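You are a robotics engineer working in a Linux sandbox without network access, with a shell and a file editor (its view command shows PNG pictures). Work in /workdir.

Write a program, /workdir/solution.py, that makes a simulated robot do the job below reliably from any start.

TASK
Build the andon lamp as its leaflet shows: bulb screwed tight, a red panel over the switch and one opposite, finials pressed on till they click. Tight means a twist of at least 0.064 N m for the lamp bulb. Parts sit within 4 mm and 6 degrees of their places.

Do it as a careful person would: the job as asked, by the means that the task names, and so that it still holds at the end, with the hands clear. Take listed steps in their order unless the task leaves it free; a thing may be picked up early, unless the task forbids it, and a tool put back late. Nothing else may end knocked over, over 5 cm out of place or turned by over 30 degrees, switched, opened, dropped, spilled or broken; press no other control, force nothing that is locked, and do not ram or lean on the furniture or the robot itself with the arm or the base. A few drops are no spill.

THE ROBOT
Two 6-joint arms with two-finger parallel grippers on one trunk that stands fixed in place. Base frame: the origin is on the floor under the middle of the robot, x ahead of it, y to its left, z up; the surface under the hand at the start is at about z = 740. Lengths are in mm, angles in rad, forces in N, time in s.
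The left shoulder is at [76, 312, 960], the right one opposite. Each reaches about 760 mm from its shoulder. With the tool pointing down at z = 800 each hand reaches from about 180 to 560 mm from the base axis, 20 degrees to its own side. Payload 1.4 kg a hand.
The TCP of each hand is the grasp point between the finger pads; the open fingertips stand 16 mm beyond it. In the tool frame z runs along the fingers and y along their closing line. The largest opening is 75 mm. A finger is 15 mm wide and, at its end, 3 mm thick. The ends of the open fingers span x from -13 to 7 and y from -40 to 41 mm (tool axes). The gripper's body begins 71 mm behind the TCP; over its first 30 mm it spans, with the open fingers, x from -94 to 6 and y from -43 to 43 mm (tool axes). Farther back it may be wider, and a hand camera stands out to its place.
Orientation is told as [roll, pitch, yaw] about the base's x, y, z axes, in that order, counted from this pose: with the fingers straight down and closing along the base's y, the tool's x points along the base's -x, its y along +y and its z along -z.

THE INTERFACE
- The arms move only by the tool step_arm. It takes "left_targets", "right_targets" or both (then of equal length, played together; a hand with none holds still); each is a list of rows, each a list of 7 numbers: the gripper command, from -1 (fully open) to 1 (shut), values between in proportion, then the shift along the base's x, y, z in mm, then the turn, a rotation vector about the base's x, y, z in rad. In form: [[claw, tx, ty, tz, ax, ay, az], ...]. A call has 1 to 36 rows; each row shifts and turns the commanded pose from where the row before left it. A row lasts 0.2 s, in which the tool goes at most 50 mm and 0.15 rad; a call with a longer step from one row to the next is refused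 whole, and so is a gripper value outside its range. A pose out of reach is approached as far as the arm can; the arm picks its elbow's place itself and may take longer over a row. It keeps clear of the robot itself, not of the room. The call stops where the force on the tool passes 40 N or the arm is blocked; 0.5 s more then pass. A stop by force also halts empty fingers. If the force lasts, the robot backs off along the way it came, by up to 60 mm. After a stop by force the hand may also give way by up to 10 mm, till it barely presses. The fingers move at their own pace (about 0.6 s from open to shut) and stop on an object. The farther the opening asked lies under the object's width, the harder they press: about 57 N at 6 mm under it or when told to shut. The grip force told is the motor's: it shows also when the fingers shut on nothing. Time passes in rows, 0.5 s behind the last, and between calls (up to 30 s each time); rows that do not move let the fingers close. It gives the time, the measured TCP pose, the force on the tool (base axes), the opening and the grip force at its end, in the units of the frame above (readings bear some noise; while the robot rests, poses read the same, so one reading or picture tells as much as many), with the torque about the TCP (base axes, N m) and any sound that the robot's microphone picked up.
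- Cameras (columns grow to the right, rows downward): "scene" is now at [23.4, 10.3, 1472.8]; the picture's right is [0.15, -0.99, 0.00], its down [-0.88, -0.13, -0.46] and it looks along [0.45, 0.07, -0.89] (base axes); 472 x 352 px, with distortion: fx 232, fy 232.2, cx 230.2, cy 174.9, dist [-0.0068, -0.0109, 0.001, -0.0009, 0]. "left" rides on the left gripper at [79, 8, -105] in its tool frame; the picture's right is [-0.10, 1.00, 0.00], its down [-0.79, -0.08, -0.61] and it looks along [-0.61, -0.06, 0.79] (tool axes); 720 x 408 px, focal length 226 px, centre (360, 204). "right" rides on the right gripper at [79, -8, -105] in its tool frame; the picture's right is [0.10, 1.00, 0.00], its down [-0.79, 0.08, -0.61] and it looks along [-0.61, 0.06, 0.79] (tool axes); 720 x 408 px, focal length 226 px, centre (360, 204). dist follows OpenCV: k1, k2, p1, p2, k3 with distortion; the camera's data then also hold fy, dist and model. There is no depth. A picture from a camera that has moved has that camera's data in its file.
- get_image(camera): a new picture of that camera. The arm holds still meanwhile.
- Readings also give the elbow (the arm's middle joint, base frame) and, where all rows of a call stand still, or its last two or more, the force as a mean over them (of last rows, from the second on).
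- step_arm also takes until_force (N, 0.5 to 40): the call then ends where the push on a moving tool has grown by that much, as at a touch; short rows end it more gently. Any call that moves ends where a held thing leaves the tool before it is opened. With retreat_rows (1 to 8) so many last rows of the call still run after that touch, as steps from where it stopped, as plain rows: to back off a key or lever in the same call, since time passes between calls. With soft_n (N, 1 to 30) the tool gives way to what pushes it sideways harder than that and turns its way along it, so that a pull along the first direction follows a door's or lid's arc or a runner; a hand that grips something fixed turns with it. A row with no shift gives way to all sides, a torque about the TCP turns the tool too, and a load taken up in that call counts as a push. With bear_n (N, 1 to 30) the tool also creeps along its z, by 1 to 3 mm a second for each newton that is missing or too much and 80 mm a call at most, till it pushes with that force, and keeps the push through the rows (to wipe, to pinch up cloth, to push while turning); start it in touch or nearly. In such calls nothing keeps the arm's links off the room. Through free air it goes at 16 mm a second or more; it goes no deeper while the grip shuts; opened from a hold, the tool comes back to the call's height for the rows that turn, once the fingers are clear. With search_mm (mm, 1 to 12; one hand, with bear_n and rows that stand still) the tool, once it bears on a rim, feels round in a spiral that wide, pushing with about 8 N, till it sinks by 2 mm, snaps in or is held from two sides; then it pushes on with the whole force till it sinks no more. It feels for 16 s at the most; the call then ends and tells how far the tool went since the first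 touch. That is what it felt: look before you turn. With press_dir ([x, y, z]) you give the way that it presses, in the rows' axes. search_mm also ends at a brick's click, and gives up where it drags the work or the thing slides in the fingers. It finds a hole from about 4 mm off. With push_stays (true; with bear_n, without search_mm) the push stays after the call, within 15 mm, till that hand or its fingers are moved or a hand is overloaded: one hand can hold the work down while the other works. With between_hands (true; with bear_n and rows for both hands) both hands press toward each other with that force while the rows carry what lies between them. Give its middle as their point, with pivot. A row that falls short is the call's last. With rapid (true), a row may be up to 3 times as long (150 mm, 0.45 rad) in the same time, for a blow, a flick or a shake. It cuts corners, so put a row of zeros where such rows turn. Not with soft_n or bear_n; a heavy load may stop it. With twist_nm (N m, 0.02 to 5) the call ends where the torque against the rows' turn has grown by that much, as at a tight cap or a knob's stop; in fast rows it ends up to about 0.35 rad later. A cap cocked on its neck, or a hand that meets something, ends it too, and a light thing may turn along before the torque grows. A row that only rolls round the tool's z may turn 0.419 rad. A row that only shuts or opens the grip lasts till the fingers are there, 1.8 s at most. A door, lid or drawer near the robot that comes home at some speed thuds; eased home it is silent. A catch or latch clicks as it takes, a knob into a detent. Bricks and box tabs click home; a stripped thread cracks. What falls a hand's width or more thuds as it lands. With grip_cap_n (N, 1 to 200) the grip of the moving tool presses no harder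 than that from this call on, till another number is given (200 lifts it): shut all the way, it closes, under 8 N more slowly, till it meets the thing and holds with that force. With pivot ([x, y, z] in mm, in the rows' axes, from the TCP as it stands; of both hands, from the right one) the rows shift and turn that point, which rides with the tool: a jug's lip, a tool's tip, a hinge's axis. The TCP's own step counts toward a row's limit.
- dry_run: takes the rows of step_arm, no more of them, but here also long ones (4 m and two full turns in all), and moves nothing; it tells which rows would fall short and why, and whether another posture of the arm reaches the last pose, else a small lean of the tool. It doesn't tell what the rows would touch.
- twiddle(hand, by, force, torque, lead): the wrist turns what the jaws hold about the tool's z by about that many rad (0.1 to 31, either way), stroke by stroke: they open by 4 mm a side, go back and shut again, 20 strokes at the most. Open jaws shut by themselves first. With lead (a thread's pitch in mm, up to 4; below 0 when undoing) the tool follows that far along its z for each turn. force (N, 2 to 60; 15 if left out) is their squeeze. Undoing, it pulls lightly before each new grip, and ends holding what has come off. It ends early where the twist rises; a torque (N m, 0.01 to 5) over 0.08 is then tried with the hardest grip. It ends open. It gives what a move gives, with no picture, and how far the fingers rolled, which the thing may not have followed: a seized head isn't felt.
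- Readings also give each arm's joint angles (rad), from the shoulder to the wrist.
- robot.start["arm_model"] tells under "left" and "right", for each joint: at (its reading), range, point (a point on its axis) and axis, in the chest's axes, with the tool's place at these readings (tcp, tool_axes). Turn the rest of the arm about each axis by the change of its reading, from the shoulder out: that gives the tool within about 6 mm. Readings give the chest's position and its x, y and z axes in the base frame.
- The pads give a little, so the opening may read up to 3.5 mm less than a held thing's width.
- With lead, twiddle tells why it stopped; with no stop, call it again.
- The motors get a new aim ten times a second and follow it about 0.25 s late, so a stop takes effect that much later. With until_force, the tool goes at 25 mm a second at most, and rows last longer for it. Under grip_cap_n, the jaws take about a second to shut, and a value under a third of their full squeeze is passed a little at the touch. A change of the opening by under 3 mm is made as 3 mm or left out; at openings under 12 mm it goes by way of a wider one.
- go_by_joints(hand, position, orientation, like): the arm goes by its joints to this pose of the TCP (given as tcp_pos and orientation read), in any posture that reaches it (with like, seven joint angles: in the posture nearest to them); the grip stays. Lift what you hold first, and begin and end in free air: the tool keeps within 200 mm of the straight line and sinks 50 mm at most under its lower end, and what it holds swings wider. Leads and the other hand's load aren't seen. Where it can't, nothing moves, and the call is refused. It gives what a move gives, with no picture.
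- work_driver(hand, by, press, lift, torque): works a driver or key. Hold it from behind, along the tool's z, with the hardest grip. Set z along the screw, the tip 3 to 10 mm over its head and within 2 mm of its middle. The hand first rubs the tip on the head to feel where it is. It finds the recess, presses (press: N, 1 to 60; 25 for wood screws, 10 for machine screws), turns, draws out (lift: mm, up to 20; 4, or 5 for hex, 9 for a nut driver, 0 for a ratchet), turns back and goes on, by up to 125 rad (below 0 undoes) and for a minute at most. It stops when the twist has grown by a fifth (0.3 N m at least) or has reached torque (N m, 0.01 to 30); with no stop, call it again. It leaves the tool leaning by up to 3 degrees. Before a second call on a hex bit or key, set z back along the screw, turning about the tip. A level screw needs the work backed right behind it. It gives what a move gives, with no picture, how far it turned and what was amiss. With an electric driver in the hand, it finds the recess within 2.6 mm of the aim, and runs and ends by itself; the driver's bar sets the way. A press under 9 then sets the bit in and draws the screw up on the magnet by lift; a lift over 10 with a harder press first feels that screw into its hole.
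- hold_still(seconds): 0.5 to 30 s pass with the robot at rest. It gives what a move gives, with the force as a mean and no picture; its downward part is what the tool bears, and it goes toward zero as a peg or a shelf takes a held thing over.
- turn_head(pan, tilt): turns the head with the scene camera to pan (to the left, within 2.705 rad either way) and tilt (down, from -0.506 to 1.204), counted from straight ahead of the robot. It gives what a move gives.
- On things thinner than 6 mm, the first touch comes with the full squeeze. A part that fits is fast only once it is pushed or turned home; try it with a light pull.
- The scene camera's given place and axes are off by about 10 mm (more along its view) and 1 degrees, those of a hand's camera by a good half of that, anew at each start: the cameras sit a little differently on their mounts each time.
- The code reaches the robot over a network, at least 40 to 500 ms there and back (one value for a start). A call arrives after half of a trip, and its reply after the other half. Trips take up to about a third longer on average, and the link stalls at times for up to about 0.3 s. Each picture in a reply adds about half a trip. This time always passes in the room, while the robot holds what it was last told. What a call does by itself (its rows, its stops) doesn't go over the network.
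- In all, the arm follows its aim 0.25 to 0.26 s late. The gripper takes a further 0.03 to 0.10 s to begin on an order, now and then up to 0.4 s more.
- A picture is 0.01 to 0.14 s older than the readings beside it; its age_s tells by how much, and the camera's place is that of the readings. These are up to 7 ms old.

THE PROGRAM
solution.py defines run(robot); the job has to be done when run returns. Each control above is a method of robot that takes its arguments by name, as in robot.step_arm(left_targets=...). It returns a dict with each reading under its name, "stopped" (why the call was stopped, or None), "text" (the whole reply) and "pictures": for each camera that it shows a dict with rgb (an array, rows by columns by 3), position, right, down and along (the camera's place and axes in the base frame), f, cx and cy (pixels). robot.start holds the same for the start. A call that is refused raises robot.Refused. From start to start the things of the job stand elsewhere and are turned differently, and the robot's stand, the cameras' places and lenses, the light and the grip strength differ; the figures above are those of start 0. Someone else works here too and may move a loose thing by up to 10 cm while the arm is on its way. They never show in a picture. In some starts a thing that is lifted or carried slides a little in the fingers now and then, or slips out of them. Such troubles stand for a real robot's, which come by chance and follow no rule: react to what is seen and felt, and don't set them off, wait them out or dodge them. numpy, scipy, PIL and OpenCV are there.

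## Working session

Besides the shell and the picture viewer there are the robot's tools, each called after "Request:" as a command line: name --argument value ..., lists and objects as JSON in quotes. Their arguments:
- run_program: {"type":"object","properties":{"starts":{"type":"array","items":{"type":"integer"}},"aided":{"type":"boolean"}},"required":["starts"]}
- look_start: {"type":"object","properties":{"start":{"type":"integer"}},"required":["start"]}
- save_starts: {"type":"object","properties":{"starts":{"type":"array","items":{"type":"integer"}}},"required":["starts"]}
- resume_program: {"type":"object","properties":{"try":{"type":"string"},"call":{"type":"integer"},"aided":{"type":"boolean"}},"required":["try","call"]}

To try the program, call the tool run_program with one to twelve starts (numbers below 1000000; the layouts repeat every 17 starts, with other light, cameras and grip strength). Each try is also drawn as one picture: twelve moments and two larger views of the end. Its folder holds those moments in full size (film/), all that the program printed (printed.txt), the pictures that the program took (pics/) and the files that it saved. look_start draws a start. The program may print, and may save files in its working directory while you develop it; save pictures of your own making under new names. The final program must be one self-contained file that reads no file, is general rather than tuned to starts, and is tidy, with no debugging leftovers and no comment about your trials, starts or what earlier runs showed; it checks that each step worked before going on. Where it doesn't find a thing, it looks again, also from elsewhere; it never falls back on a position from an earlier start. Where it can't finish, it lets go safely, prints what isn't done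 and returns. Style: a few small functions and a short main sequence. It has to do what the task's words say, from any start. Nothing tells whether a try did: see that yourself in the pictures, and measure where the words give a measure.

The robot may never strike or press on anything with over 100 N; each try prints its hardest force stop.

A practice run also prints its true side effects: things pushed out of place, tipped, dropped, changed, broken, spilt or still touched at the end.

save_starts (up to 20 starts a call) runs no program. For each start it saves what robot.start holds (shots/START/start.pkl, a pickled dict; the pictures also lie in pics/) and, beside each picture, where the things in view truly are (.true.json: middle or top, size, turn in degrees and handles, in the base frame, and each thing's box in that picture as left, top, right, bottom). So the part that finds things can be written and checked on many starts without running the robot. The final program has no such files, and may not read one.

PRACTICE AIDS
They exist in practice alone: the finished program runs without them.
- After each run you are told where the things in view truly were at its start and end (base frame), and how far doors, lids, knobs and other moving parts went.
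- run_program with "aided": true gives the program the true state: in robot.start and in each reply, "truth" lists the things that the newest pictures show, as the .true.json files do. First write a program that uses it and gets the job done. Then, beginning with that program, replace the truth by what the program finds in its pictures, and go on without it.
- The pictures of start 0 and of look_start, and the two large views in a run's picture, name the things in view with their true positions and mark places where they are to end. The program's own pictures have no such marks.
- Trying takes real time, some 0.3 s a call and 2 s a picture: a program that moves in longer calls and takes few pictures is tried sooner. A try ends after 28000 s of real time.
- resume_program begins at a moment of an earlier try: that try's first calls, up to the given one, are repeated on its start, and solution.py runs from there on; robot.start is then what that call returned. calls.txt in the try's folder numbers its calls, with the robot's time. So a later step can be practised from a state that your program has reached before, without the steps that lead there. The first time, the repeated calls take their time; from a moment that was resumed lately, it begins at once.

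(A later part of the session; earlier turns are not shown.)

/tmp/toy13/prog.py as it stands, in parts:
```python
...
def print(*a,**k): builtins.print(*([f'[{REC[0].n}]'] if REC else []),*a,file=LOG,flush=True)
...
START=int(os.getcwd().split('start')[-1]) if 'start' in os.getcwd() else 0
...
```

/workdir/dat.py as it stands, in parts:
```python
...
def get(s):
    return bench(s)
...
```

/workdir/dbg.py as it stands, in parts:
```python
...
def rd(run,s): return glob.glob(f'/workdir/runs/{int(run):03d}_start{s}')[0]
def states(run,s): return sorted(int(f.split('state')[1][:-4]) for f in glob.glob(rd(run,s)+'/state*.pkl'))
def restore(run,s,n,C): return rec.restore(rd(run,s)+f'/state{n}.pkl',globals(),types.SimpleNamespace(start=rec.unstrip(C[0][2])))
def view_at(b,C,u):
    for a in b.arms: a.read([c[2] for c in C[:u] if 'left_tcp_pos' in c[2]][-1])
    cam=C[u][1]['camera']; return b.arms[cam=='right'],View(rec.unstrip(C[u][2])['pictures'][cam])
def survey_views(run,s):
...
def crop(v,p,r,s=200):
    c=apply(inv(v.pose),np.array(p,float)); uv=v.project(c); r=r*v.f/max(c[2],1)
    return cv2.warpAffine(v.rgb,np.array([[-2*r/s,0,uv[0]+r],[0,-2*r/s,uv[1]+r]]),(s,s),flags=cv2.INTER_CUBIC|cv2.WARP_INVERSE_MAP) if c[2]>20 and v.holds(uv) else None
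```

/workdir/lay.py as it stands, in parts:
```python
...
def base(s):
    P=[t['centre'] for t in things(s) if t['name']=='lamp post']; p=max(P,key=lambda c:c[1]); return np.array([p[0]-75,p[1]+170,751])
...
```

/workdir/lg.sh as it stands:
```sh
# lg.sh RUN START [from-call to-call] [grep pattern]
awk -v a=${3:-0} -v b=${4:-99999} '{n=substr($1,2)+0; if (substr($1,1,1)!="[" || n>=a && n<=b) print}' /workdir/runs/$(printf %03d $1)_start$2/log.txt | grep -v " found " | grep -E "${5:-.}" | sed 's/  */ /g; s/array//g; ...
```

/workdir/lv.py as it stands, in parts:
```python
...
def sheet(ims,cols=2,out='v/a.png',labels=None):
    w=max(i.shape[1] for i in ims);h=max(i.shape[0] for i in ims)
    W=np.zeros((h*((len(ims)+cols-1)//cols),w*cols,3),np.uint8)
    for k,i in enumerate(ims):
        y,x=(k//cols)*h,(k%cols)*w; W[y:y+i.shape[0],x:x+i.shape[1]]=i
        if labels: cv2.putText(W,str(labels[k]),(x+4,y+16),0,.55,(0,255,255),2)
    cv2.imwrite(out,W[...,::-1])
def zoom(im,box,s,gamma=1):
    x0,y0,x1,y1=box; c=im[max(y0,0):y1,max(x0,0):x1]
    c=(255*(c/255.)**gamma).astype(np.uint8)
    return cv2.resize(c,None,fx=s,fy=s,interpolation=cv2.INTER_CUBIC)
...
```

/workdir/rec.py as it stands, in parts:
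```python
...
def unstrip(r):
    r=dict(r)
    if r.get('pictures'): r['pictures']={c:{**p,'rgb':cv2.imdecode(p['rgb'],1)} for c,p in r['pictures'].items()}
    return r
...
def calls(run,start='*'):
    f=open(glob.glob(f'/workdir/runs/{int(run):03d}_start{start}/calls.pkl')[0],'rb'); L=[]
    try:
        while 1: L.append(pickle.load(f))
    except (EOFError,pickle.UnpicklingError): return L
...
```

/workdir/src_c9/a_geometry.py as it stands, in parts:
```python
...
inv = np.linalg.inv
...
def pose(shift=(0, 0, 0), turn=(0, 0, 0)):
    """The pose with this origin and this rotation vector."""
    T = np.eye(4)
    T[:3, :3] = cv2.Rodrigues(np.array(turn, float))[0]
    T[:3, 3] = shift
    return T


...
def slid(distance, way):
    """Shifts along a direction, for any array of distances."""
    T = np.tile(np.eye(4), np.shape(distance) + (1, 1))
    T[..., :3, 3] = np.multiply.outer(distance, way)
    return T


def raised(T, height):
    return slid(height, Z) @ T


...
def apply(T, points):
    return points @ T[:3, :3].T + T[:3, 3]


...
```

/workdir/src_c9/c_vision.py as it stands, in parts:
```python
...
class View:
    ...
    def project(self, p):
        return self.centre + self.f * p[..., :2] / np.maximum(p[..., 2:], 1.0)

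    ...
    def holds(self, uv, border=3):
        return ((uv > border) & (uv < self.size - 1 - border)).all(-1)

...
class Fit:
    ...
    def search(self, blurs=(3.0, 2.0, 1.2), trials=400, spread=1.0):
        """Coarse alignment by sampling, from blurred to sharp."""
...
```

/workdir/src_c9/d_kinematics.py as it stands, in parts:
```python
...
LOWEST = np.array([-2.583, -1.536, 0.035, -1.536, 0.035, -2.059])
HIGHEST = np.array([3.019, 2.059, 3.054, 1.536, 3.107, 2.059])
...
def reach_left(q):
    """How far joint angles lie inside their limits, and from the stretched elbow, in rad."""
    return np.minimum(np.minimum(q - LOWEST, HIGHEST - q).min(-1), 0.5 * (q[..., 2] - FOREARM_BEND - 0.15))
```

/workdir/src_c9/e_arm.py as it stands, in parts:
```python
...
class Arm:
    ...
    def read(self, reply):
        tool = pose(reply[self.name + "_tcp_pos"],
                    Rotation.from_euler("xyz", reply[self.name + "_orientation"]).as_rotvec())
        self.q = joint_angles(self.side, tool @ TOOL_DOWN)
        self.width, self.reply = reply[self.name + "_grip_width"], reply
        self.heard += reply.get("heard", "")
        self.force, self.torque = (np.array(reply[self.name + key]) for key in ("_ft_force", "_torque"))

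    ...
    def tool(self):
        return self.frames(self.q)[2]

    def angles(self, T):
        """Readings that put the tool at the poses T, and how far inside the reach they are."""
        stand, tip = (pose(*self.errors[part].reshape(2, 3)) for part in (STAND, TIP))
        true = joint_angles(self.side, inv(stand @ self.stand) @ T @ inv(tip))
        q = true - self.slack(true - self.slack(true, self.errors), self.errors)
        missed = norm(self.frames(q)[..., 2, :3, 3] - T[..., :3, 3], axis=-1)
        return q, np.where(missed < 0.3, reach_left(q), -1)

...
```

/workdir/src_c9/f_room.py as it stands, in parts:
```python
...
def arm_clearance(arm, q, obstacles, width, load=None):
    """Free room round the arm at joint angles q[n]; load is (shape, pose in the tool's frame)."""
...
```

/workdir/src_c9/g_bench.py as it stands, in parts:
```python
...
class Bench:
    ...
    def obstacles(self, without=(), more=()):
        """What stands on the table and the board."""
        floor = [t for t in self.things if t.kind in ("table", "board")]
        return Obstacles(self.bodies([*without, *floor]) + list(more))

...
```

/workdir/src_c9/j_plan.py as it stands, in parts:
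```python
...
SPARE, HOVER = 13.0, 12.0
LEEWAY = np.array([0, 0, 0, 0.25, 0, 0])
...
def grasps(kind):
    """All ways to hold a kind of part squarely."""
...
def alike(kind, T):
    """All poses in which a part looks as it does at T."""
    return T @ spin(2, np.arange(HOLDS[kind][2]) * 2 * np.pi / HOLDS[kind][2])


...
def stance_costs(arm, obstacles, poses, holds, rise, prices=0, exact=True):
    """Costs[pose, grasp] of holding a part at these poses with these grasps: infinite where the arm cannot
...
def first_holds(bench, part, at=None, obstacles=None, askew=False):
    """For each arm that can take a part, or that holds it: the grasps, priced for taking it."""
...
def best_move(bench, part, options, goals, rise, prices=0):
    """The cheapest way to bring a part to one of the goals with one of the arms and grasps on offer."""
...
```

```bash
cd /workdir && cat > t64.py <<'E'
"""true panel and posts round calls: RUN START calls"""
from dbg import *
import lay
run,s=int(sys.argv[1]),int(sys.argv[2]); C=rec.calls(run,s); B=lay.base(s%17)
for n in map(int,sys.argv[3:]):
    r=C[n][2]; o=[]
    for t in r.get('truth',[]):
        c=np.array(t['centre'])-B
        if ('panel' in t['name'] or 'post' in t['name']) and abs(c[1])<90: o.append(f"{t['name'][:8]} {c.round(1)} y{t['yaw']:.0f} t{t['tilt']}")
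    print(n,C[n][0],' | '.join(o))
E
python t64.py 25 81 367 369 370 371 380 381; python t64.py 25 84 369 371 372 389 390; python t64.py 25 83 $(grep -m1 -A12 "move red panel" runs/025_start83/log.txt | grep -E "near| in " | tr -d '[]' | cut -d' ' -f1); sed -n 1,93p src/b_parts.py | grep -n -A14 "def post_solids"; python - <<'E'
from dbg import *
print(rec.calls(25,81)[369][2]['truth'][1])
E
```

```text
367 get_image lamp pos [ 55.  56. 104.] y-90 t0 | lamp pos [ 55. -54. 104.] y-89 t0 | lamp pos [-55. -54. 104.] y0 t0 | red lamp [ 53.   0. 242.] y-90 t1 | lamp pos [-55.  55. 104.] y1 t0
369 step_arm lamp pos [ 55.  57. 104.] y-90 t1 | lamp pos [ 55. -54. 104.] y-89 t0 | lamp pos [-55. -54. 104.] y0 t0 | red lamp [ 56.   4. 231.] y-90 t2 | lamp pos [-55.  55. 104.] y1 t0
370 step_arm lamp pos [ 56.  55. 104.] y-90 t1 | lamp pos [ 55. -55. 104.] y-89 t1 | lamp pos [-55. -54. 104.] y0 t0 | red lamp [ 59.   2. 222.] y-90 t2 | lamp pos [-55.  55. 104.] y1 t0
371 step_arm lamp pos [ 56.  55. 104.] y-90 t1 | lamp pos [ 55. -56. 104.] y-89 t1 | lamp pos [-55. -54. 104.] y0 t0 | red lamp [ 60.   2. 222.] y-90 t2 | lamp pos [-55.  55. 104.] y1 t0
380 step_arm lamp pos [ 55.  57. 104.] y-90 t1 | lamp pos [ 55. -55. 104.] y-90 t0 | lamp pos [-55. -54. 104.] y0 t0 | red lamp [ 58.   6. 228.] y-90 t2 | lamp pos [-55.  55. 104.] y1 t0
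381 step_arm lamp pos [ 56.  56. 104.] y-90 t0 | lamp pos [ 55. -55. 104.] y-90 t0 | lamp pos [-55. -54. 104.] y0 t0 | red lamp [ 58.   1. 221.] y-90 t3 | lamp pos [-55.  55. 104.] y1 t0
369 get_image lamp pos [-99. -56. 104.] y-88 t0 | lamp pos [  8.  57. 104.] y-88 t0 | lamp pos [ 11. -53. 104.] y-89 t0 | red lamp [  9.   1. 232.] y-88 t0 | lamp pos [-102.   54.  104.] y1 t0
371 step_arm lamp pos [-99. -56. 104.] y-88 t0 | lamp pos [  8.  57. 104.] y-88 t0 | lamp pos [ 11. -53. 104.] y-89 t0 | red lamp [ 16.   0. 235.] y-88 t4 | lamp pos [-102.   54.  104.] y1 t0
372 step_arm lamp pos [-99. -56. 104.] y-88 t0 | lamp pos [  8.  57. 104.] y-88 t0 | lamp pos [ 11. -55. 104.] y-88 t1 | red lamp [  0.   1. 223.] y-88 t1 | lamp pos [-102.   54.  104.] y1 t0
389 step_arm lamp pos [-99. -56. 104.] y-88 t0 | lamp pos [  8.  58. 104.] y-88 t1 | lamp pos [ 11. -53. 104.] y-88 t0 | red lamp [  8.   7. 231.] y-88 t1 | lamp pos [-102.   54.  104.] y1 t0
390 step_arm lamp pos [-99. -56. 104.] y-88 t0 | lamp pos [  9.  57. 104.] y-88 t1 | lamp pos [ 11. -54. 104.] y-88 t1 | red lamp [ 12.   2. 221.] y-88 t3 | lamp pos [-102.   54.  104.] y1 t0
310 step_arm lamp pos [ 55.  55. 104.] y-90 t0 | lamp pos [-54.  56. 104.] y0 t0 | lamp pos [ 55. -55. 104.] y180 t0 | red lamp [ 54.   3. 231.] y-90 t3 | lamp pos [-55. -54. 104.] y0 t0
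311 step_arm lamp pos [ 55.  57. 104.] y-90 t1 | lamp pos [-54.  56. 104.] y0 t0 | lamp pos [ 55. -55. 104.] y180 t0 | red lamp [ 55.   2. 204.] y-90 t1 | lamp pos [-55. -54. 104.] y0 t0
39:def post_solids():
40-    solids = box("post", 11, 11, (-88, -67.6)) + box("groove", 9.6, 9.6, (-67.6, 56.5))
41-    for a, b in CORNERS:
42-        solids += placed(box("post", 6.7, 6.7, (-67.6, 56.5)), pose([5.9 * a, 5.9 * b, 0]))
43-    return solids + lathe("light", [(7, 56.5), (7, 88)])
44-
45-
46-def rail_solids(material, low):
47-    holes = [lathe("hole", [(8.1, low - 0.02), (8.1, low + 11.02)], (x, 0))[0] for x in (55, -55)]
48-    return box(material, 156, 18.2, (low, low + 11)) + holes
49-
50-
51-def finger_solids(side, carriage):
52-    """A finger with its pad in the plane y = 0, on the side of y with the given sign."""
53-    bend = [(5.4, 0, -10), (5.4, 7.7, -10), (-28.5, 7.7, -10), (-28.5, 0.7, -10)]
{'name': 'bulb holder', 'centre': [440.0, 51.0, 796.0], 'size': [56.0, 56.0, 31.0], 'yaw': 91.0, 'tilt': 0, 'foot_top_z': [781.0, 812.0]}
```

```bash
cd /workdir && python - <<'E'
from dbg import *
ims=[]
for s,n in ((81,367),(84,369),(86,None),(94,None)):
    C=rec.calls(25,s)
    if n is None:
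        L=open(rd(25,s)+'/log.txt').read(); i=L.index('move red panel'); j=L.index(' near ',i); k=L.rindex(' over ',i,j); n=int(L[:k].rsplit('[',1)[1].split(']')[0])
    im=list(rec.unstrip(C[n][2])['pictures'].values())[0]['rgb']; im=np.ascontiguousarray(im[::-1,::-1])
    ims.append(zoom(im,(250,0,470,408),1.8,.8))
sheet(ims,4,labels=[81,84,86,94])
E
```

```text
(no output)
```

View /workdir/v/a.png

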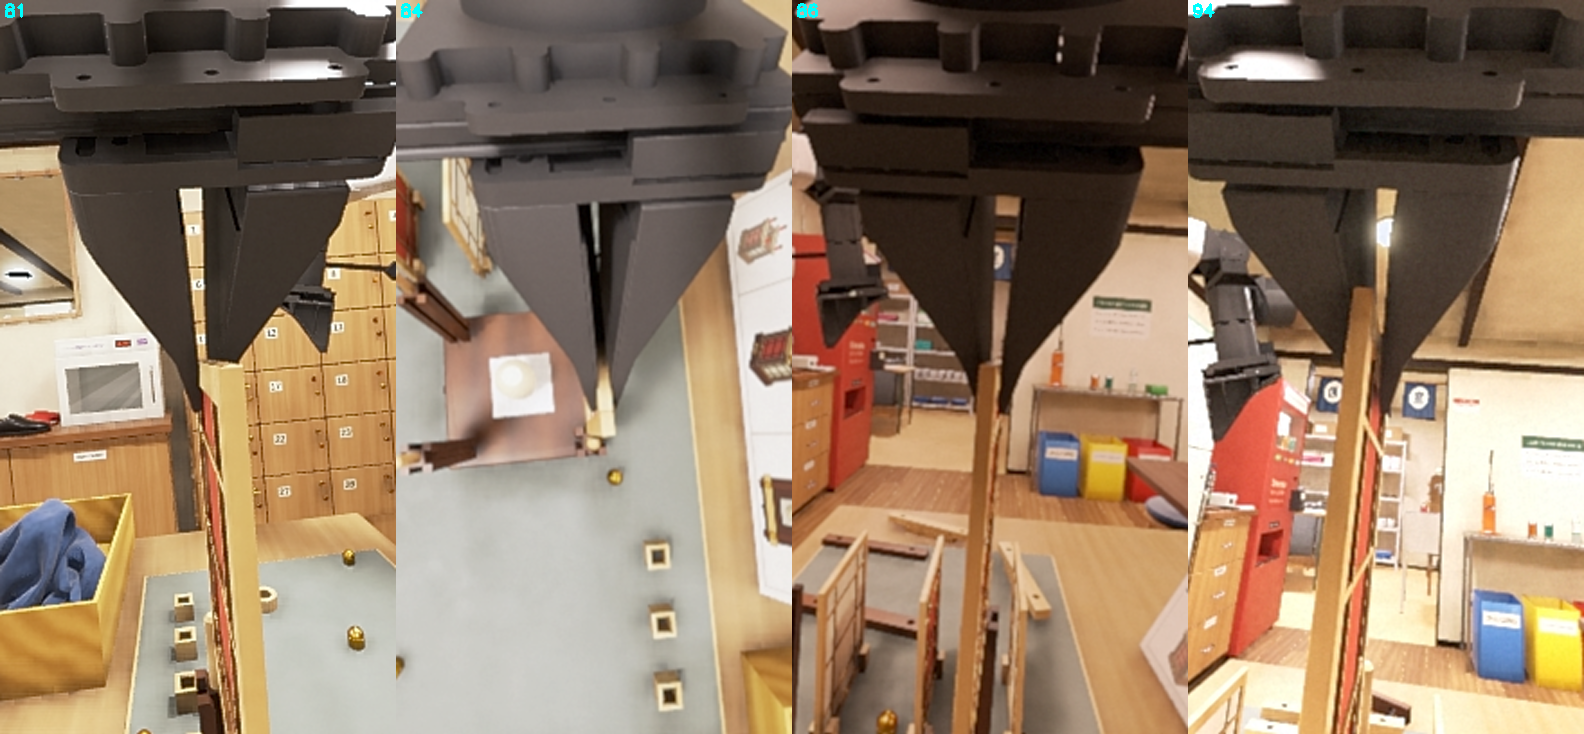

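```bash
cd /workdir && cat > t65.py <<'E'
from dbg import *
cands=[]
for s in (83,85,90,91):
    C=rec.calls(25,s); st=states(25,s)
    L=open(rd(25,s)+'/log.txt').read()
    import re
    a=int(re.search(r'== post \[55. 55.\] call (\d+)',L)[1]); z=int(re.search(r'== plain rail \[ 0. 55.\] call (\d+)',L)[1])
    for n in range(a,z):
        if C[n][0]=='get_image':
            b,_=restore(25,s,min(k for k in st if k>=n),C); arm,v=view_at(b,C,n); v.pose=arm.tool@arm.mount
            for t in b.things:
                if t.kind=='post' and t.seated:
                    p=apply(t.pose,56*Z); c=apply(inv(v.pose),p)
                    if c[2]>20 and v.holds(v.project(c),30): cands.append((c[2],s,n,crop(v,p,24,240)))
cands.sort(key=lambda c:c[0]); sheet([c[3] for c in cands[:18]],6,labels=[f'{c[1]}/{c[2]} {c[0]:.0f}' for c in cands[:18]])
E
OMP_NUM_THREADS=1 timeout 550 python t65.py
```

```text
(no output)
```

View /workdir/v/a.png

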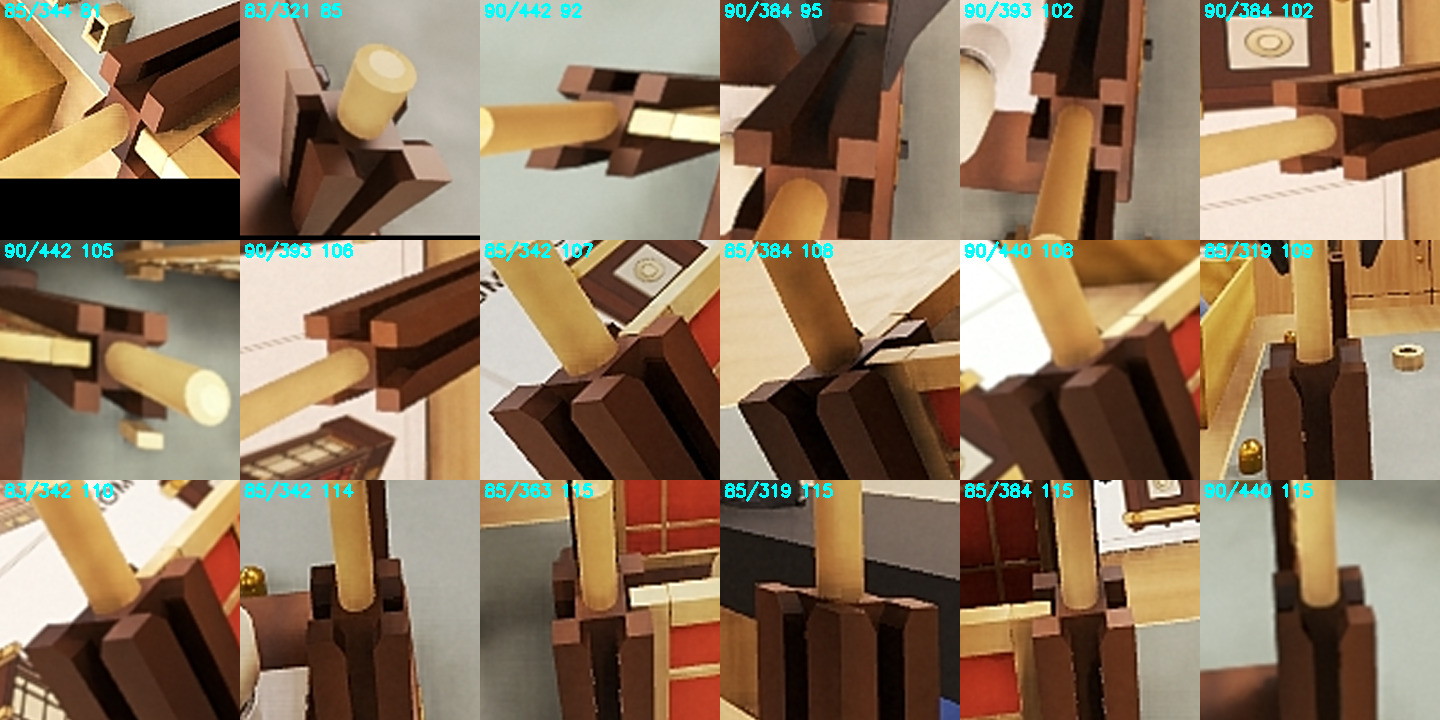

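```bash
cd /workdir; W=200 ./lg.sh 25 94 | awk '/== cream panel .0 55/{p=1} p' | grep -vE "down|grasp 0" | head -60 | cut -c1-200
```

```text
[451] == cream panel [0 55] call 451 t=1486 cpu=370
[451] move cream panel left 1.9 [-87 170 62] to [-41.2 56 97.8] None [30 30] 4.0
[453] seen 0.52 0.33 201 [0.2 0 0 -0 21.1 5.5]
[453] setback: the cream panel is not where it was
[455] examined cream panel [-87 170 62] [(np.float64(0.58), 217)] (([-87., 171., 63]), None, 0, 3, np.float64(0.78), np.float64(0.47), (([0 , -0.6, -0.6]), -90.0, 1))
[457] examined cream panel [-87 171 63] [(np.float64(0.58), 216), (np.float64(0.44), 229)] (([-88., 171., 62]), None, 0, 2, np.float64(0.68), np.float64(0.41), (([0.7, -0.8, 0.2]), -90.0, 1))
[457] move cream panel left 1.9 [-87.7 170.8 61.8] to [-41 55.9 97.8] None [30 30] 4.0
[460] seen 0.58 0.44 185 [0.4 -0.2 0 -0.3 5.2 -5.4]
[461] at grasp [-1.4 0.5 -1.1 0.6 9.2 2.8] [-1.2 -0.3 -1.2] (([0.3, -0.6, 0.1]), -90.0, 1)
[463] shut 3.5 4.0 58.6 [0.5 -0.5 -1.9 0.7 3.2 1.3] [0.3 0.1 0.3]
[466] over 0.63 (np.float64(0.66), 1042) [-1 14 -1.9 -8.7 1.1 10.7] lamp [-38.6 1.2 39.7] seat [0.1 0.1] [0.75, 0.0] (([1.7, -1.3, -0.2]), 2.0, 1)
[468] over 0.57 (np.float64(0.61), 937) [0.2 0 0.8 -5.8 -5.5 -4.9] lamp [-38.6 1.1 39.4] seat [0.1 -0] [0.63, 0.0] (([2.9, -1 , -0.5]), 3.0, 0)
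[469] near [0.1 0.1 -0.5 -0.2 1.5 -0.9] [1 0 -0]
[470] in [-0.5 2 -17.7 4.5 5.2 3.9] [3 -0.7 1.5] [2 4 2]
[479] check 0.54 0.35 87 [-0 0.5 -0.1 -5.2 -0.3 -5.2] 0.64 67 [0.9 2.8 6.4 20.6 160.3 -49.4] (([2.5, 0.7, 0.2]), 2.0, 0)
[481] check 0.48 0.6 487 [0.1 0.1 0.1 4.7 0.4 1.4] 0.75 543 [0.4 1.5 10 -3.3 52.2 -9.8] (([2.1, 0.7, 0.2]), 2.0, 0)
[483] check 0.69 0.66 479 [0.1 0.2 0.3 5 0.3 -2] 0.69 469 [1.7 0.4 0.7 6.6 -1 -2.5] (([2.2, 0.6, 0.2]), 2.0, 0)
[483] == cream panel [0 -55] call 483 t=1590 cpu=391
[483] setback: no hand finds a way to do it
[485] examined cream panel [53 170 62] [(np.float64(0.53), 211)] (([53., 169., 63]), None, 0, 2, np.float64(0.56), np.float64(0.33), (([2.1, 0.8, -0.8]), -90.0, 0))
[487] examined cream panel [53 169 63] [(np.float64(0.53), 211), (np.float64(0.36), 177)] (([54., 169., 63]), None, 0, 3, np.float64(0.6), np.float64(0.36), (([1 , 1.3, -1.3]), -90.0, 0))
[487] setback: no hand finds a way to do it
[489] examined cream panel [54 169 63] [(np.float64(0.47), 200)] (([54., 169., 64]), None, 0, 2, np.float64(0.8), np.float64(0.48), (([1 , 1.1, -2.1]), -90.0, 0))
[491] examined cream panel [54 169 64] [(np.float64(0.47), 199), (np.float64(0.56), 211)] (([54., 170., 62]), None, 0, 0, np.float64(0.63), np.float64(0.38), (([1 , 0.4, 0.4]), -90.0, 0))
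[491] setback: no hand finds a way to do it
[493] examined cream panel [54 170 62] [(np.float64(0.58), 222)] (([55., 169., 62]), None, 0, 1, np.float64(0.62), np.float64(0.37), (([0.2, 0.9, -0.2]), -90.0, 0))
[495] examined cream panel [55 169 62] [(np.float64(0.58), 222), (np.float64(0.67), 217)] (([55., 169., 61]), None, 0, 0, np.float64(0.66), np.float64(0.4), (([0.2, 0.6, 0.9]), -90.0, 0))
[495] setback: no hand finds a way to do it
[497] examined cream panel [55 169 61] [(np.float64(0.54), 211)] (([55., 170., 60]), None, 0, 0, np.float64(0.72), np.float64(0.43), (([0.2, -0.1, 1.5]), -90.0, 0))
[499] examined cream panel [55 170 60] [(np.float64(0.54), 212), (np.float64(0.64), 203)] (([55., 170., 60]), None, 0, 0, np.float64(0.76), np.float64(0.45), (([-0.1, -0.1, 1.5]), -90.0, 0))
[499] setback: no hand finds a way to do it
[501] examined cream panel [55 170 60] [(np.float64(0.55), 208)] (([55., 170., 61]), None, 0, 0, np.float64(0.65), np.float64(0.39), (([0.4, 0.4, 1.5]), -90.0, 0))
[503] examined cream panel [55 170 61] [(np.float64(0.55), 208), (np.float64(0.67), 169)] (([56., 169., 60]), None, 0, 0, np.float64(0.76), np.float64(0.45), (([-0.5, 0.8, 1.6]), -90.0, 0))
[503] setback: no hand finds a way to do it
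[505] examined cream panel [56 169 60] [(np.float64(0.6), 218)] (([55., 170., 60]), None, 0, 0, np.float64(0.7), np.float64(0.42), (([0.4, 0 , 1.8]), -90.0, 0))
[507] examined cream panel [55 170 60] [(np.float64(0.6), 217), (np.float64(0.52), 203)] (([54., 169., 60]), None, 0, 0, np.float64(0.66), np.float64(0.4), (([0.7, 1 , 1.7]), -90.0, 0))
[507] setback: no hand finds a way to do it
[509] examined cream panel [54 169 60] [(np.float64(0.57), 205)] (([54., 170., 60]), None, 0, 1, np.float64(0.65), np.float64(0.39), (([0.5, 0.3, 2.3]), -90.0, 0))
[511] examined cream panel [54 170 60] [(np.float64(0.57), 206), (np.float64(0.49), 200)] (([55., 170., 61]), None, 0, 0, np.float64(0.74), np.float64(0.45), (([0.3, 0 , 1.2]), -90.0, 0))
[511] setback: no hand finds a way to do it
[513] examined cream panel [55 170 61] [(np.float64(0.57), 204)] (([54., 169., 61]), None, 0, 1, np.float64(0.48), np.float64(0.29), (([0.7, 1.3, 0.7]), -90.0, 0))
[515] examined cream panel [54 169 61] [(np.float64(0.57), 204), (np.float64(0.54), 228)] (([55., 169., 62]), None, 0, 1, np.float64(0.63), np.float64(0.38), (([0.5, 0.7, -0.4]), -90.0, 0))
[515] setback: no hand finds a way to do it
[517] examined cream panel [55 169 62] [(np.float64(0.55), 223)] (([55., 169., 63]), None, 0, 1, np.float64(0.79), np.float64(0.48), (([-0.3, 0.8, -1.5]), -90.0, 0))
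[519] examined cream panel [55 169 63] [(np.float64(0.55), 222), (np.float64(0.53), 203)] (([56., 169., 63]), None, 0, 1, np.float64(0.73), np.float64(0.44), (([-0.6, 1.1, -0.9]), -90.0, 0))
[519] setback: no hand finds a way to do it
[521] examined cream panel [56 169 63] [(np.float64(0.55), 237)] (([55., 169., 61]), None, 0, 1, np.float64(0.62), np.float64(0.37), (([0.1, 0.9, 1]), -90.0, 0))
[523] examined cream panel [55 169 61] [(np.float64(0.55), 238), (np.float64(0.55), 219)] (([54., 170., 60]), None, 0, 0, np.float64(0.7), np.float64(0.42), (([0.6, 0.5, 1.6]), -90.0, 0))
[523] setback: no hand finds a way to do it
[525] examined cream panel [54 170 60] [(np.float64(0.54), 236)] (([55., 170., 61]), None, 0, 0, np.float64(0.62), np.float64(0.37), (([0.2, 0.1, 1.1]), -90.0, 0))
[527] examined cream panel [55 170 61] [(np.float64(0.54), 236), (np.float64(0.66), 186)] (([55., 170., 60]), None, 0, 0, np.float64(0.69), np.float64(0.41), (([-0.4, 0 , 1.5]), -90.0, 0))
[527] setback: no hand finds a way to do it
[529] examined cream panel [55 170 60] [(np.float64(0.57), 211)] (([54., 170., 61]), None, 0, 8, np.float64(0.33), np.float64(0.2), (([0.8, 0.4, 1.3]), -90.0, 0))
[531] examined cream panel [54 170 61] [(np.float64(0.57), 211), (np.float64(0.59), 200)] (([53., 169., 61]), None, 0, 8, np.float64(0.4), np.float64(0.24), (([1.5, 1.3, 1.2]), -90.0, 0))
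[535] examined cream panel [53 169 61] [(np.float64(0.57), 211), (np.float64(0.59), 199), (np.float64(0.48), 201)] (([53., 169., 60]), None, 0, 9, np.float64(0.25), np.float64(0.15), (([2 , 1.1, 1.6])
[542] setback: the left arm was stopped: stopped in row 13 (left hand): the arm was blocked; the commanded pose is now the measured one
[542] setback: no hand finds a way to do it
[543] setback: the left arm was stopped: stopped in row 7 (left hand): the held thing left the tool; the commanded pose is now the measured one
[543] setback: no hand finds a way to do it
[559] setback: no hand finds a way to do it
```

View /workdir/runs/025_start94/film.png

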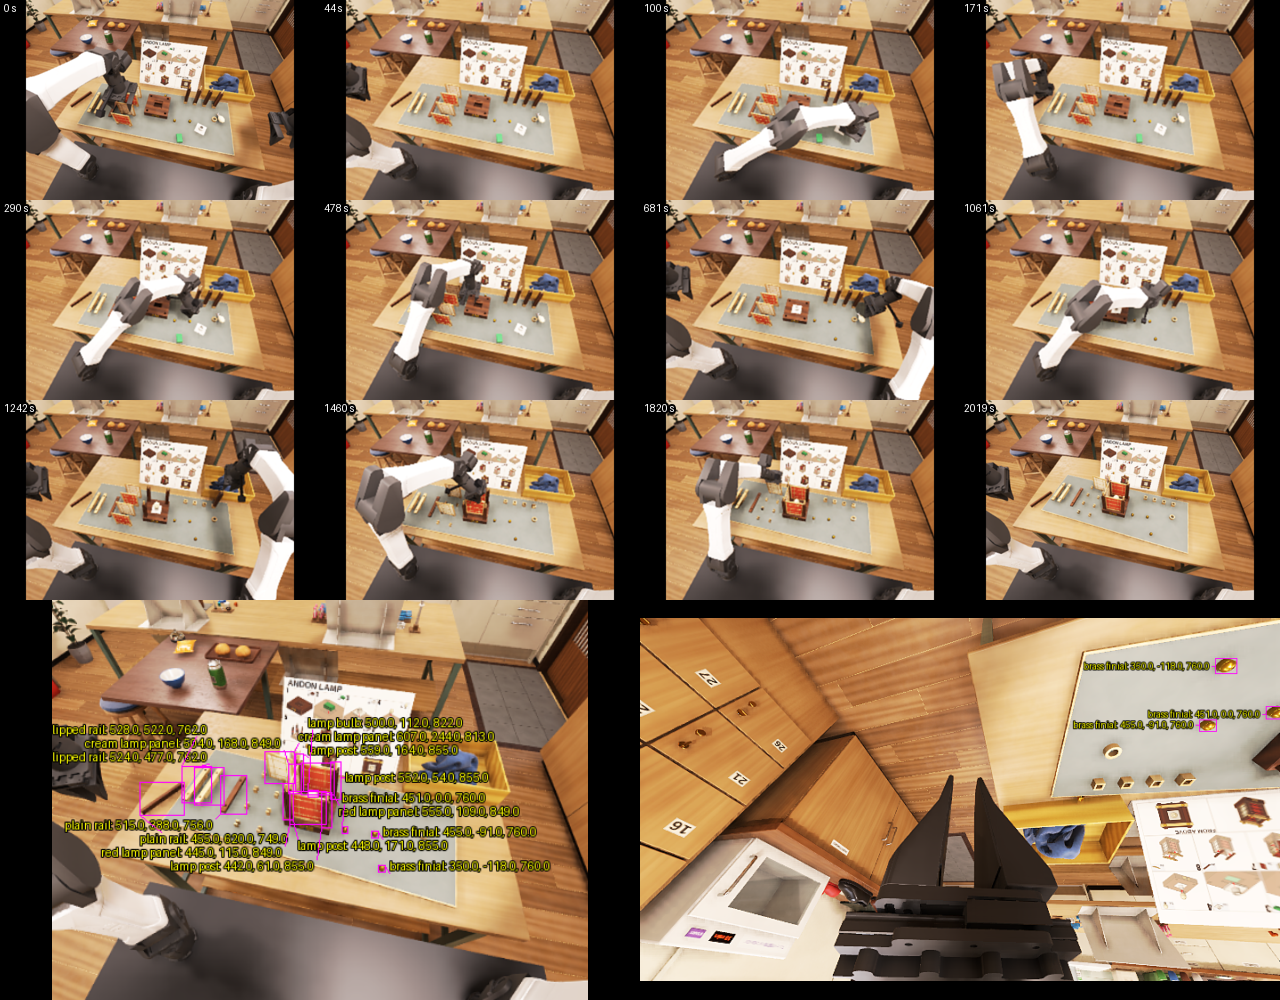

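```bash
cd /workdir && cat > t66.py <<'E'
from dbg import *
C=rec.calls(25,94); b,seats=restore(25,94,483,C); b.seats=seats
for s in seats: s.base=b.base
p=[t for t in b.things if t.kind=='cream panel' and not t.seated][0]
def tl(T,h): return np.round(np.degrees(np.arctan2((T@h['tool'])[...,0,2]+(T@h['tool'])[...,1,2],-(T@h['tool'])[...,2,2])))
opts=first_holds(b,p)
for arm,h in opts: print(arm.name,len(h),sorted(set(zip(tl(p.pose,h),np.sign((p.pose@h['tool'])[:,0,1])))),h['price'].min())
for seat in seats[9:11]:
    for arm in b.arms:
        h=grasps('cream panel'); ob=b.obstacles([p,seats[9].part])
        for drop in (0,20):
            goals=alike('cream panel',raised(seat.pose,drop)); c=stance_costs(arm,ob,goals,h,seat.entry+HOVER-drop)
            print(seat.local[:2,3],arm.name,drop,np.isfinite(c).sum(),[sorted(set(tl(g,h[np.isfinite(cc)]))) for g,cc in zip(goals,c)][0],c.min().round(1))
    print([seat.best_move(b,p,opts).cost for _ in range(3)])
E
OMP_NUM_THREADS=1 python t66.py | sed 's/np.float64//g'; W=200 ./lg.sh 25 80 | grep -E "finial|==|base" | grep -vE "examined.*\], \(" | cut -c1-170 | awk 'NR<32'
```

```text
[ 0. 55.] left 0 68 [(21.0), (26.0), (31.0), (36.0), (41.0), (46.0), (51.0), (56.0)] 0.9
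[ 0. 55.] left 20 115 [(21.0), (26.0), (31.0), (36.0), (41.0), (46.0), (51.0), (56.0), (61.0), (66.0), (71.0), (76.0)] 0.9
[ 0. 55.] right 0 8 [(61.0), (66.0), (71.0)] 5.1
[ 0. 55.] right 20 60 [(61.0), (66.0), (71.0), (76.0), (80.0), (85.0), (90.0)] 2.9
[inf, inf, inf]
[  0. -55.] left 0 80 [(31.0), (36.0), (41.0), (46.0), (51.0), (56.0), (61.0), (66.0), (71.0)] 1.0
[  0. -55.] left 20 97 [(31.0), (36.0), (41.0), (46.0), (51.0), (56.0), (61.0), (66.0), (71.0), (76.0), (80.0)] 1.0
[  0. -55.] right 0 56 [(36.0), (41.0), (46.0), (51.0), (56.0), (61.0), (66.0), (71.0)] 1.8
[  0. -55.] right 20 144 [(31.0), (36.0), (41.0), (46.0), (51.0), (56.0), (61.0), (66.0), (71.0), (76.0), (80.0), (85.0)] 1.3
[inf, inf, inf]
[10] == find the parts call 10 t=29 cpu=8
[64] examined finial [35 -360 9] [(np.float64(0.7), 185)] (([32., -360., 8]), 1, True, 90, np.float64(0.98), np.float64(0.64), (([-160.1, 436.9, 1.1]), 95.0, 0))
[66] examined finial [32 -360 8] [(np.float64(0.7), 184), (np.float64(0.69), 175)] (([36., -360., 9]), 0, True, 0, np.float64(0.94), np.float64(0.64), (([-163.6, 436.6, -
[68] examined finial [36 -360 9] [(np.float64(0.7), 186), (np.float64(0.69), 176), (np.float64(0.51), 171)] (([35., -360., 9]), 0, True, 0, np.float64(0.89), np.float64(0
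[70] examined finial [-128 77 9] [(np.float64(0.64), 177)] (([-128., 77., 9]), 0, True, 0, np.float64(0.88), np.float64(0.56), (([-0 , -0.5, -0.1]), 95.0, 0))
[73] examined finial [-128 77 9] [(np.float64(0.64), 177), (np.float64(0.53), 159)] (([-128., 77., 9]), 0, True, 0, np.float64(0.93), np.float64(0.6), (([0.2, -0.5, -0.1]
[75] examined finial [147 -130 -3] [(np.float64(0.49), 215)] (([144., -130., -3]), 1, True, 90, np.float64(0.94), np.float64(0.45), (([-271.6, 207.1, 12.2]), 95.0, 0))
[78] examined finial [144 -130 -3] [(np.float64(0.49), 213), (np.float64(0.57), 220)] (([150., -131., -3]), 1, True, 90, np.float64(0.71), np.float64(0.37), (([-10.5, 157
[81] examined finial [150 -131 -3] [(np.float64(0.49), 217), (np.float64(0.57), 221), (np.float64(0.6), 257)] (([149., -131., -3]), 1, True, 90, np.float64(0.9), np.float
[83] examined finial [138 28 -2] [(np.float64(0.7), 211)] (([138., 28., -2]), 0, True, 0, np.float64(0.89), np.float64(0.51), (([-265.8, 49.4, 10.9]), 95.0, 0))
[85] examined finial [138 28 -2] [(np.float64(0.7), 211), (np.float64(0.44), 179)] (([138., 27., -2]), 0, True, 0, np.float64(0.78), np.float64(0.45), (([0.8, -0.1, -0.2]
[98] == make room call 98 t=459 cpu=239
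[114] move finial right 3.7 [-128.2 77.5 9.1] to [-150.1 -166.4 9.1] 0 [0 0] 16.0
[129] examined finial [-150 -166 9] [(np.float64(0.68), 157)] (([-151., -166., 9]), 0, True, 0, np.float64(0.88), np.float64(0.54), (([0 , 0.1, -0.1]), 70.0, 0))
[131] examined finial [-151 -166 9] [(np.float64(0.68), 157), (np.float64(0.62), 185)] (([-151., -166., 9]), 0, True, 0, np.float64(0.94), np.float64(0.59), (([0 , 0 , -0
[138] setback: the fingers do not get round the base
[153] base [-103.7 -0.2 37.4] [-98.3 0.5 44.4]
[153] move finial left 4.9 [138.2 27.1 -1.8] to [14.1 329 9.1] 0 [35 35] 16.0
[160] setback: the fingers do not get round the finial
[162] examined finial [138 27 -2] [(np.float64(0.61), 190)] (([137., 27., -2]), 0, True, 0, np.float64(0.72), np.float64(0.38), (([-288.1, -193.3, 10.9]), 70.0, 0))
[165] examined finial [137 27 -2] [(np.float64(0.61), 189), (np.float64(0.59), 167)] (([138., 27., -2]), 0, True, 0, np.float64(0.74), np.float64(0.43), (([1 , 0.3, -0.1]
[165] move finial left 5.3 [138 26.7 -1.9] to [24.3 345 9.1] 0 [35 35] 16.0
[175] setback: the fingers do not get round the finial
[177] examined finial [138 26 -2] [(np.float64(0.65), 188)] (([137., 27., -2]), 0, True, 0, np.float64(0.65), np.float64(0.32), (([2.5, -0.3, -0.1]), 80.0, 0))
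[179] examined finial [137 27 -2] [(np.float64(0.65), 187), (np.float64(0.62), 208)] (([137., 27., -2]), 0, True, 0, np.float64(0.69), np.float64(0.37), (([1.6, -0.1, -0.
[179] move finial left 9.2 [137.4 27.1 -1.9] to [45.7 393.8 9.1] 0 [35 35] 16.0
[187] setback: the fingers do not get round the finial
[189] examined finial [137 27 -2] [(np.float64(0.65), 205)] (([138., 27., -2]), 0, True, 0, np.float64(0.82), np.float64(0.46), (([1.1, -0.5, -0.1]), 80.0, 0))
[192] examined finial [138 27 -2] [(np.float64(0.65), 204), (np.float64(0.61), 167)] (([138., 28., -2]), 0, True, 0, np.float64(0.8), np.float64(0.46), (([1.1, -0.5, -0.1
[192] move finial left 7.4 [137.9 27.5 -1.9] to [76.6 363.3 9.1] 0 [35 35] 16.0
[199] setback: the fingers do not get round the finial
```

```bash
cd /workdir && W=220 ./lg.sh 25 80 130 260 | grep -vE "examined" | cut -c1-190 | head -40; cat > t66.py <<'E'
from dbg import *
C=rec.calls(25,94); b,seats=restore(25,94,483,C); b.seats=seats
p=[t for t in b.things if t.kind=='cream panel' and not t.seated][0]; print(p.pose[:3,3],p.lift)
h=grasps('cream panel'); tool=p.pose@h['tool']; ok=tool[:,2,2]<.05; h,tool=h[ok],tool[ok]; ob=b.obstacles([p])
for arm in b.arms:
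    back=-h['approach']; q,reach=arm.angles(np.stack([tool,tool@slid(back/2,Z),tool@slid(back,Z),raised(tool,15),raised(tool,30)]))
    lee=np.multiply.outer([[1],[1],[1],[1],[1]],LEEWAY); r=reach_left(q-lee).min(0); good=(reach>-1).all(0)
    room=arm_clearance(arm,np.nan_to_num(q).reshape(-1,6),ob,17).reshape(5,-1).min(0)
    for k in np.flatnonzero(good&(r>-.1)&(abs(h['middle'][:,0])<1)&(h['middle'][:,2]>50))[::2]: print(arm.name,np.degrees(np.arctan2(tool[k,1,2],-tool[k,2,2])).round(),np.sign(tool[k,0,1]),q[:,k,3].max().round(2),'%.2f'%r[k],room[k].round(1))
print(LOWEST,HIGHEST*100)
E
OMP_NUM_THREADS=1 python t66.py | sed 's/np.float64//g'; cat src/d_kinematics.py | sed -n 1,49p | grep -A8 "def reach_left"
```

```text
[135] at grasp [-3.5 0.4 -7.1 4 8.3 -1] [0.9 0.1 -0.5] 
[138] setback: the fingers do not get round the base
[142] at grasp [0.2 0.5 1.8 -0.9 -3.3 3.9] [-0.9 0.4 0] 
[144] shut 48.3 48.0 60.1 [1.3 -0.3 3.2 0.1 -6.9 -3.1] [0.2 0 0.3]
[146] slid [-68.1 1.4 -1.5 -7.1 -104.9 49.5] [5.2 1.1 0.3] 48.3
[147] slid [-103.1 -0.7 -1.4 -8.6 -95.3 42.4] [3.4 0.9 -0.2] 48.3
[148] slid [-105.5 -1.1 -1.4 -7 -83.8 46.5] [3.2 0.2 -0.6] 48.3
[149] slid [-105.4 -0.4 -1.4 -8.4 -68.1 37.4] [0.8 1 0.2] 48.3
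[153] base [-103.7 -0.2 37.4] [-98.3 0.5 44.4]
[153] move finial left 4.9 [138.2 27.1 -1.8] to [14.1 329 9.1] 0 [35 35] 16.0
[155] seen 0.67 0.49 84 [-0.2 -0.2 -0.2 -0.7 0.1 -0]
[157] at grasp [3.3 0.3 7 -8.4 -11.2 4.4] [-8.2 3 0.7] (([-289 , -192.9, 11]), 70.0, 0)
[160] setback: the fingers do not get round the finial
[165] move finial left 5.3 [138 26.7 -1.9] to [24.3 345 9.1] 0 [35 35] 16.0
[170] seen 0.47 0.56 97 [0.1 -0.2 0.1 -1.2 -0.1 0.3]
[172] at grasp [3 -1.4 10.4 -9.9 -11.7 5.2] [-0.3 0.2 0.6] (([0.9, 0.5, -0.2]), 80.0, 0)
[175] setback: the fingers do not get round the finial
[179] move finial left 9.2 [137.4 27.1 -1.9] to [45.7 393.8 9.1] 0 [35 35] 16.0
[181] seen 0.49 0.71 95 [-0.3 0.3 -0.5 -0.3 2.5 0.4]
[183] at grasp [5.2 -0.6 2.9 -4.3 -17.3 1.3] [5.8 -3.2 1.9] (([1.9, -0.4, 0.5]), 80.0, 0)
[187] setback: the fingers do not get round the finial
[192] move finial left 7.4 [137.9 27.5 -1.9] to [76.6 363.3 9.1] 0 [35 35] 16.0
[194] seen 0.69 0.71 96 [-0.2 0 -0.3 0.2 0.5 0.2]
[196] at grasp [5.2 -1.4 3.6 -8 -14.7 -0.5] [6.4 -3.9 0.7] (([1.3, -0.5, 0.2]), 80.0, 0)
[199] setback: the fingers do not get round the finial
[203] move finial left 10.7 [138 27.9 -1.9] to [25.4 374.5 9.1] 0 [35 35] 16.0
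[205] seen 0.63 0.6 92 [-0.4 -0.5 -0.2 0.6 -0.6 0.1]
[207] at grasp [0.8 -0.2 4.6 -7.2 -11.8 0.8] [-3.2 2 0.8] (([1.4, -0.4, 0.1]), 80.0, 0)
[211] setback: the fingers do not get round the finial
[219] at grasp [0 -1 0.7 0.4 -0.4 -3.1] [-0.7 0 0.2] 
[220] shut 48.3 48.0 60.2 [-0.1 -0.6 0.8 2.4 -0.3 -3] [-2.1 -0.8 0.3]
[221] slid [60.3 -4.8 0.2 -21.3 38.1 21.8] [-4.5 -2.5 0.3] 48.3
[222] slid [69.2 -1.4 -0.6 -19.9 51.1 33.6] [-6 -5.1 2.2] 48.3
[226] base [67.5 1.9 33.6] [-33.5 -1.9 86.4]
[226] == battery [0 0] call 226 t=937 cpu=386
[226] move battery right 6.0 [-77.4 -181 8.2] to [-33.5 -1.9 31.3] None [5 5] 30.0
[228] seen 0.65 0.72 252 [-0.3 0.8 0.3 -17.6 -6.4 1.5]
[229] at grasp [-2.3 -1.2 -0.6 0.1 6.2 0.6] [0 0.4 -0.3] (([0.7, -0.7, -0.5]), 112.0, 0)
[231] shut 29.2 30.0 59.5 [0.1 -0.1 -2.1 -2.3 1.2 -0.7] [1 -0.4 0]
[234] grasp 0.81 0.8 237 [0.4 0.1 0.1 -0.3 -9.5 -0.1] [0.2 0.1 0.4 -1 -15.8 -0.5]
[ 53. 170.  62.] 30.0
[-2.58 -1.54  0.04 -1.54  0.04 -2.06] [301.9 205.9 305.4 153.6 310.7 205.9]
def reach_left(q):
    """How far joint angles lie inside their limits, and from the stretched elbow, in rad."""
    return np.minimum(np.minimum(q - LOWEST, HIGHEST - q).min(-1), 0.5 * (q[..., 2] - FOREARM_BEND - 0.15))
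```

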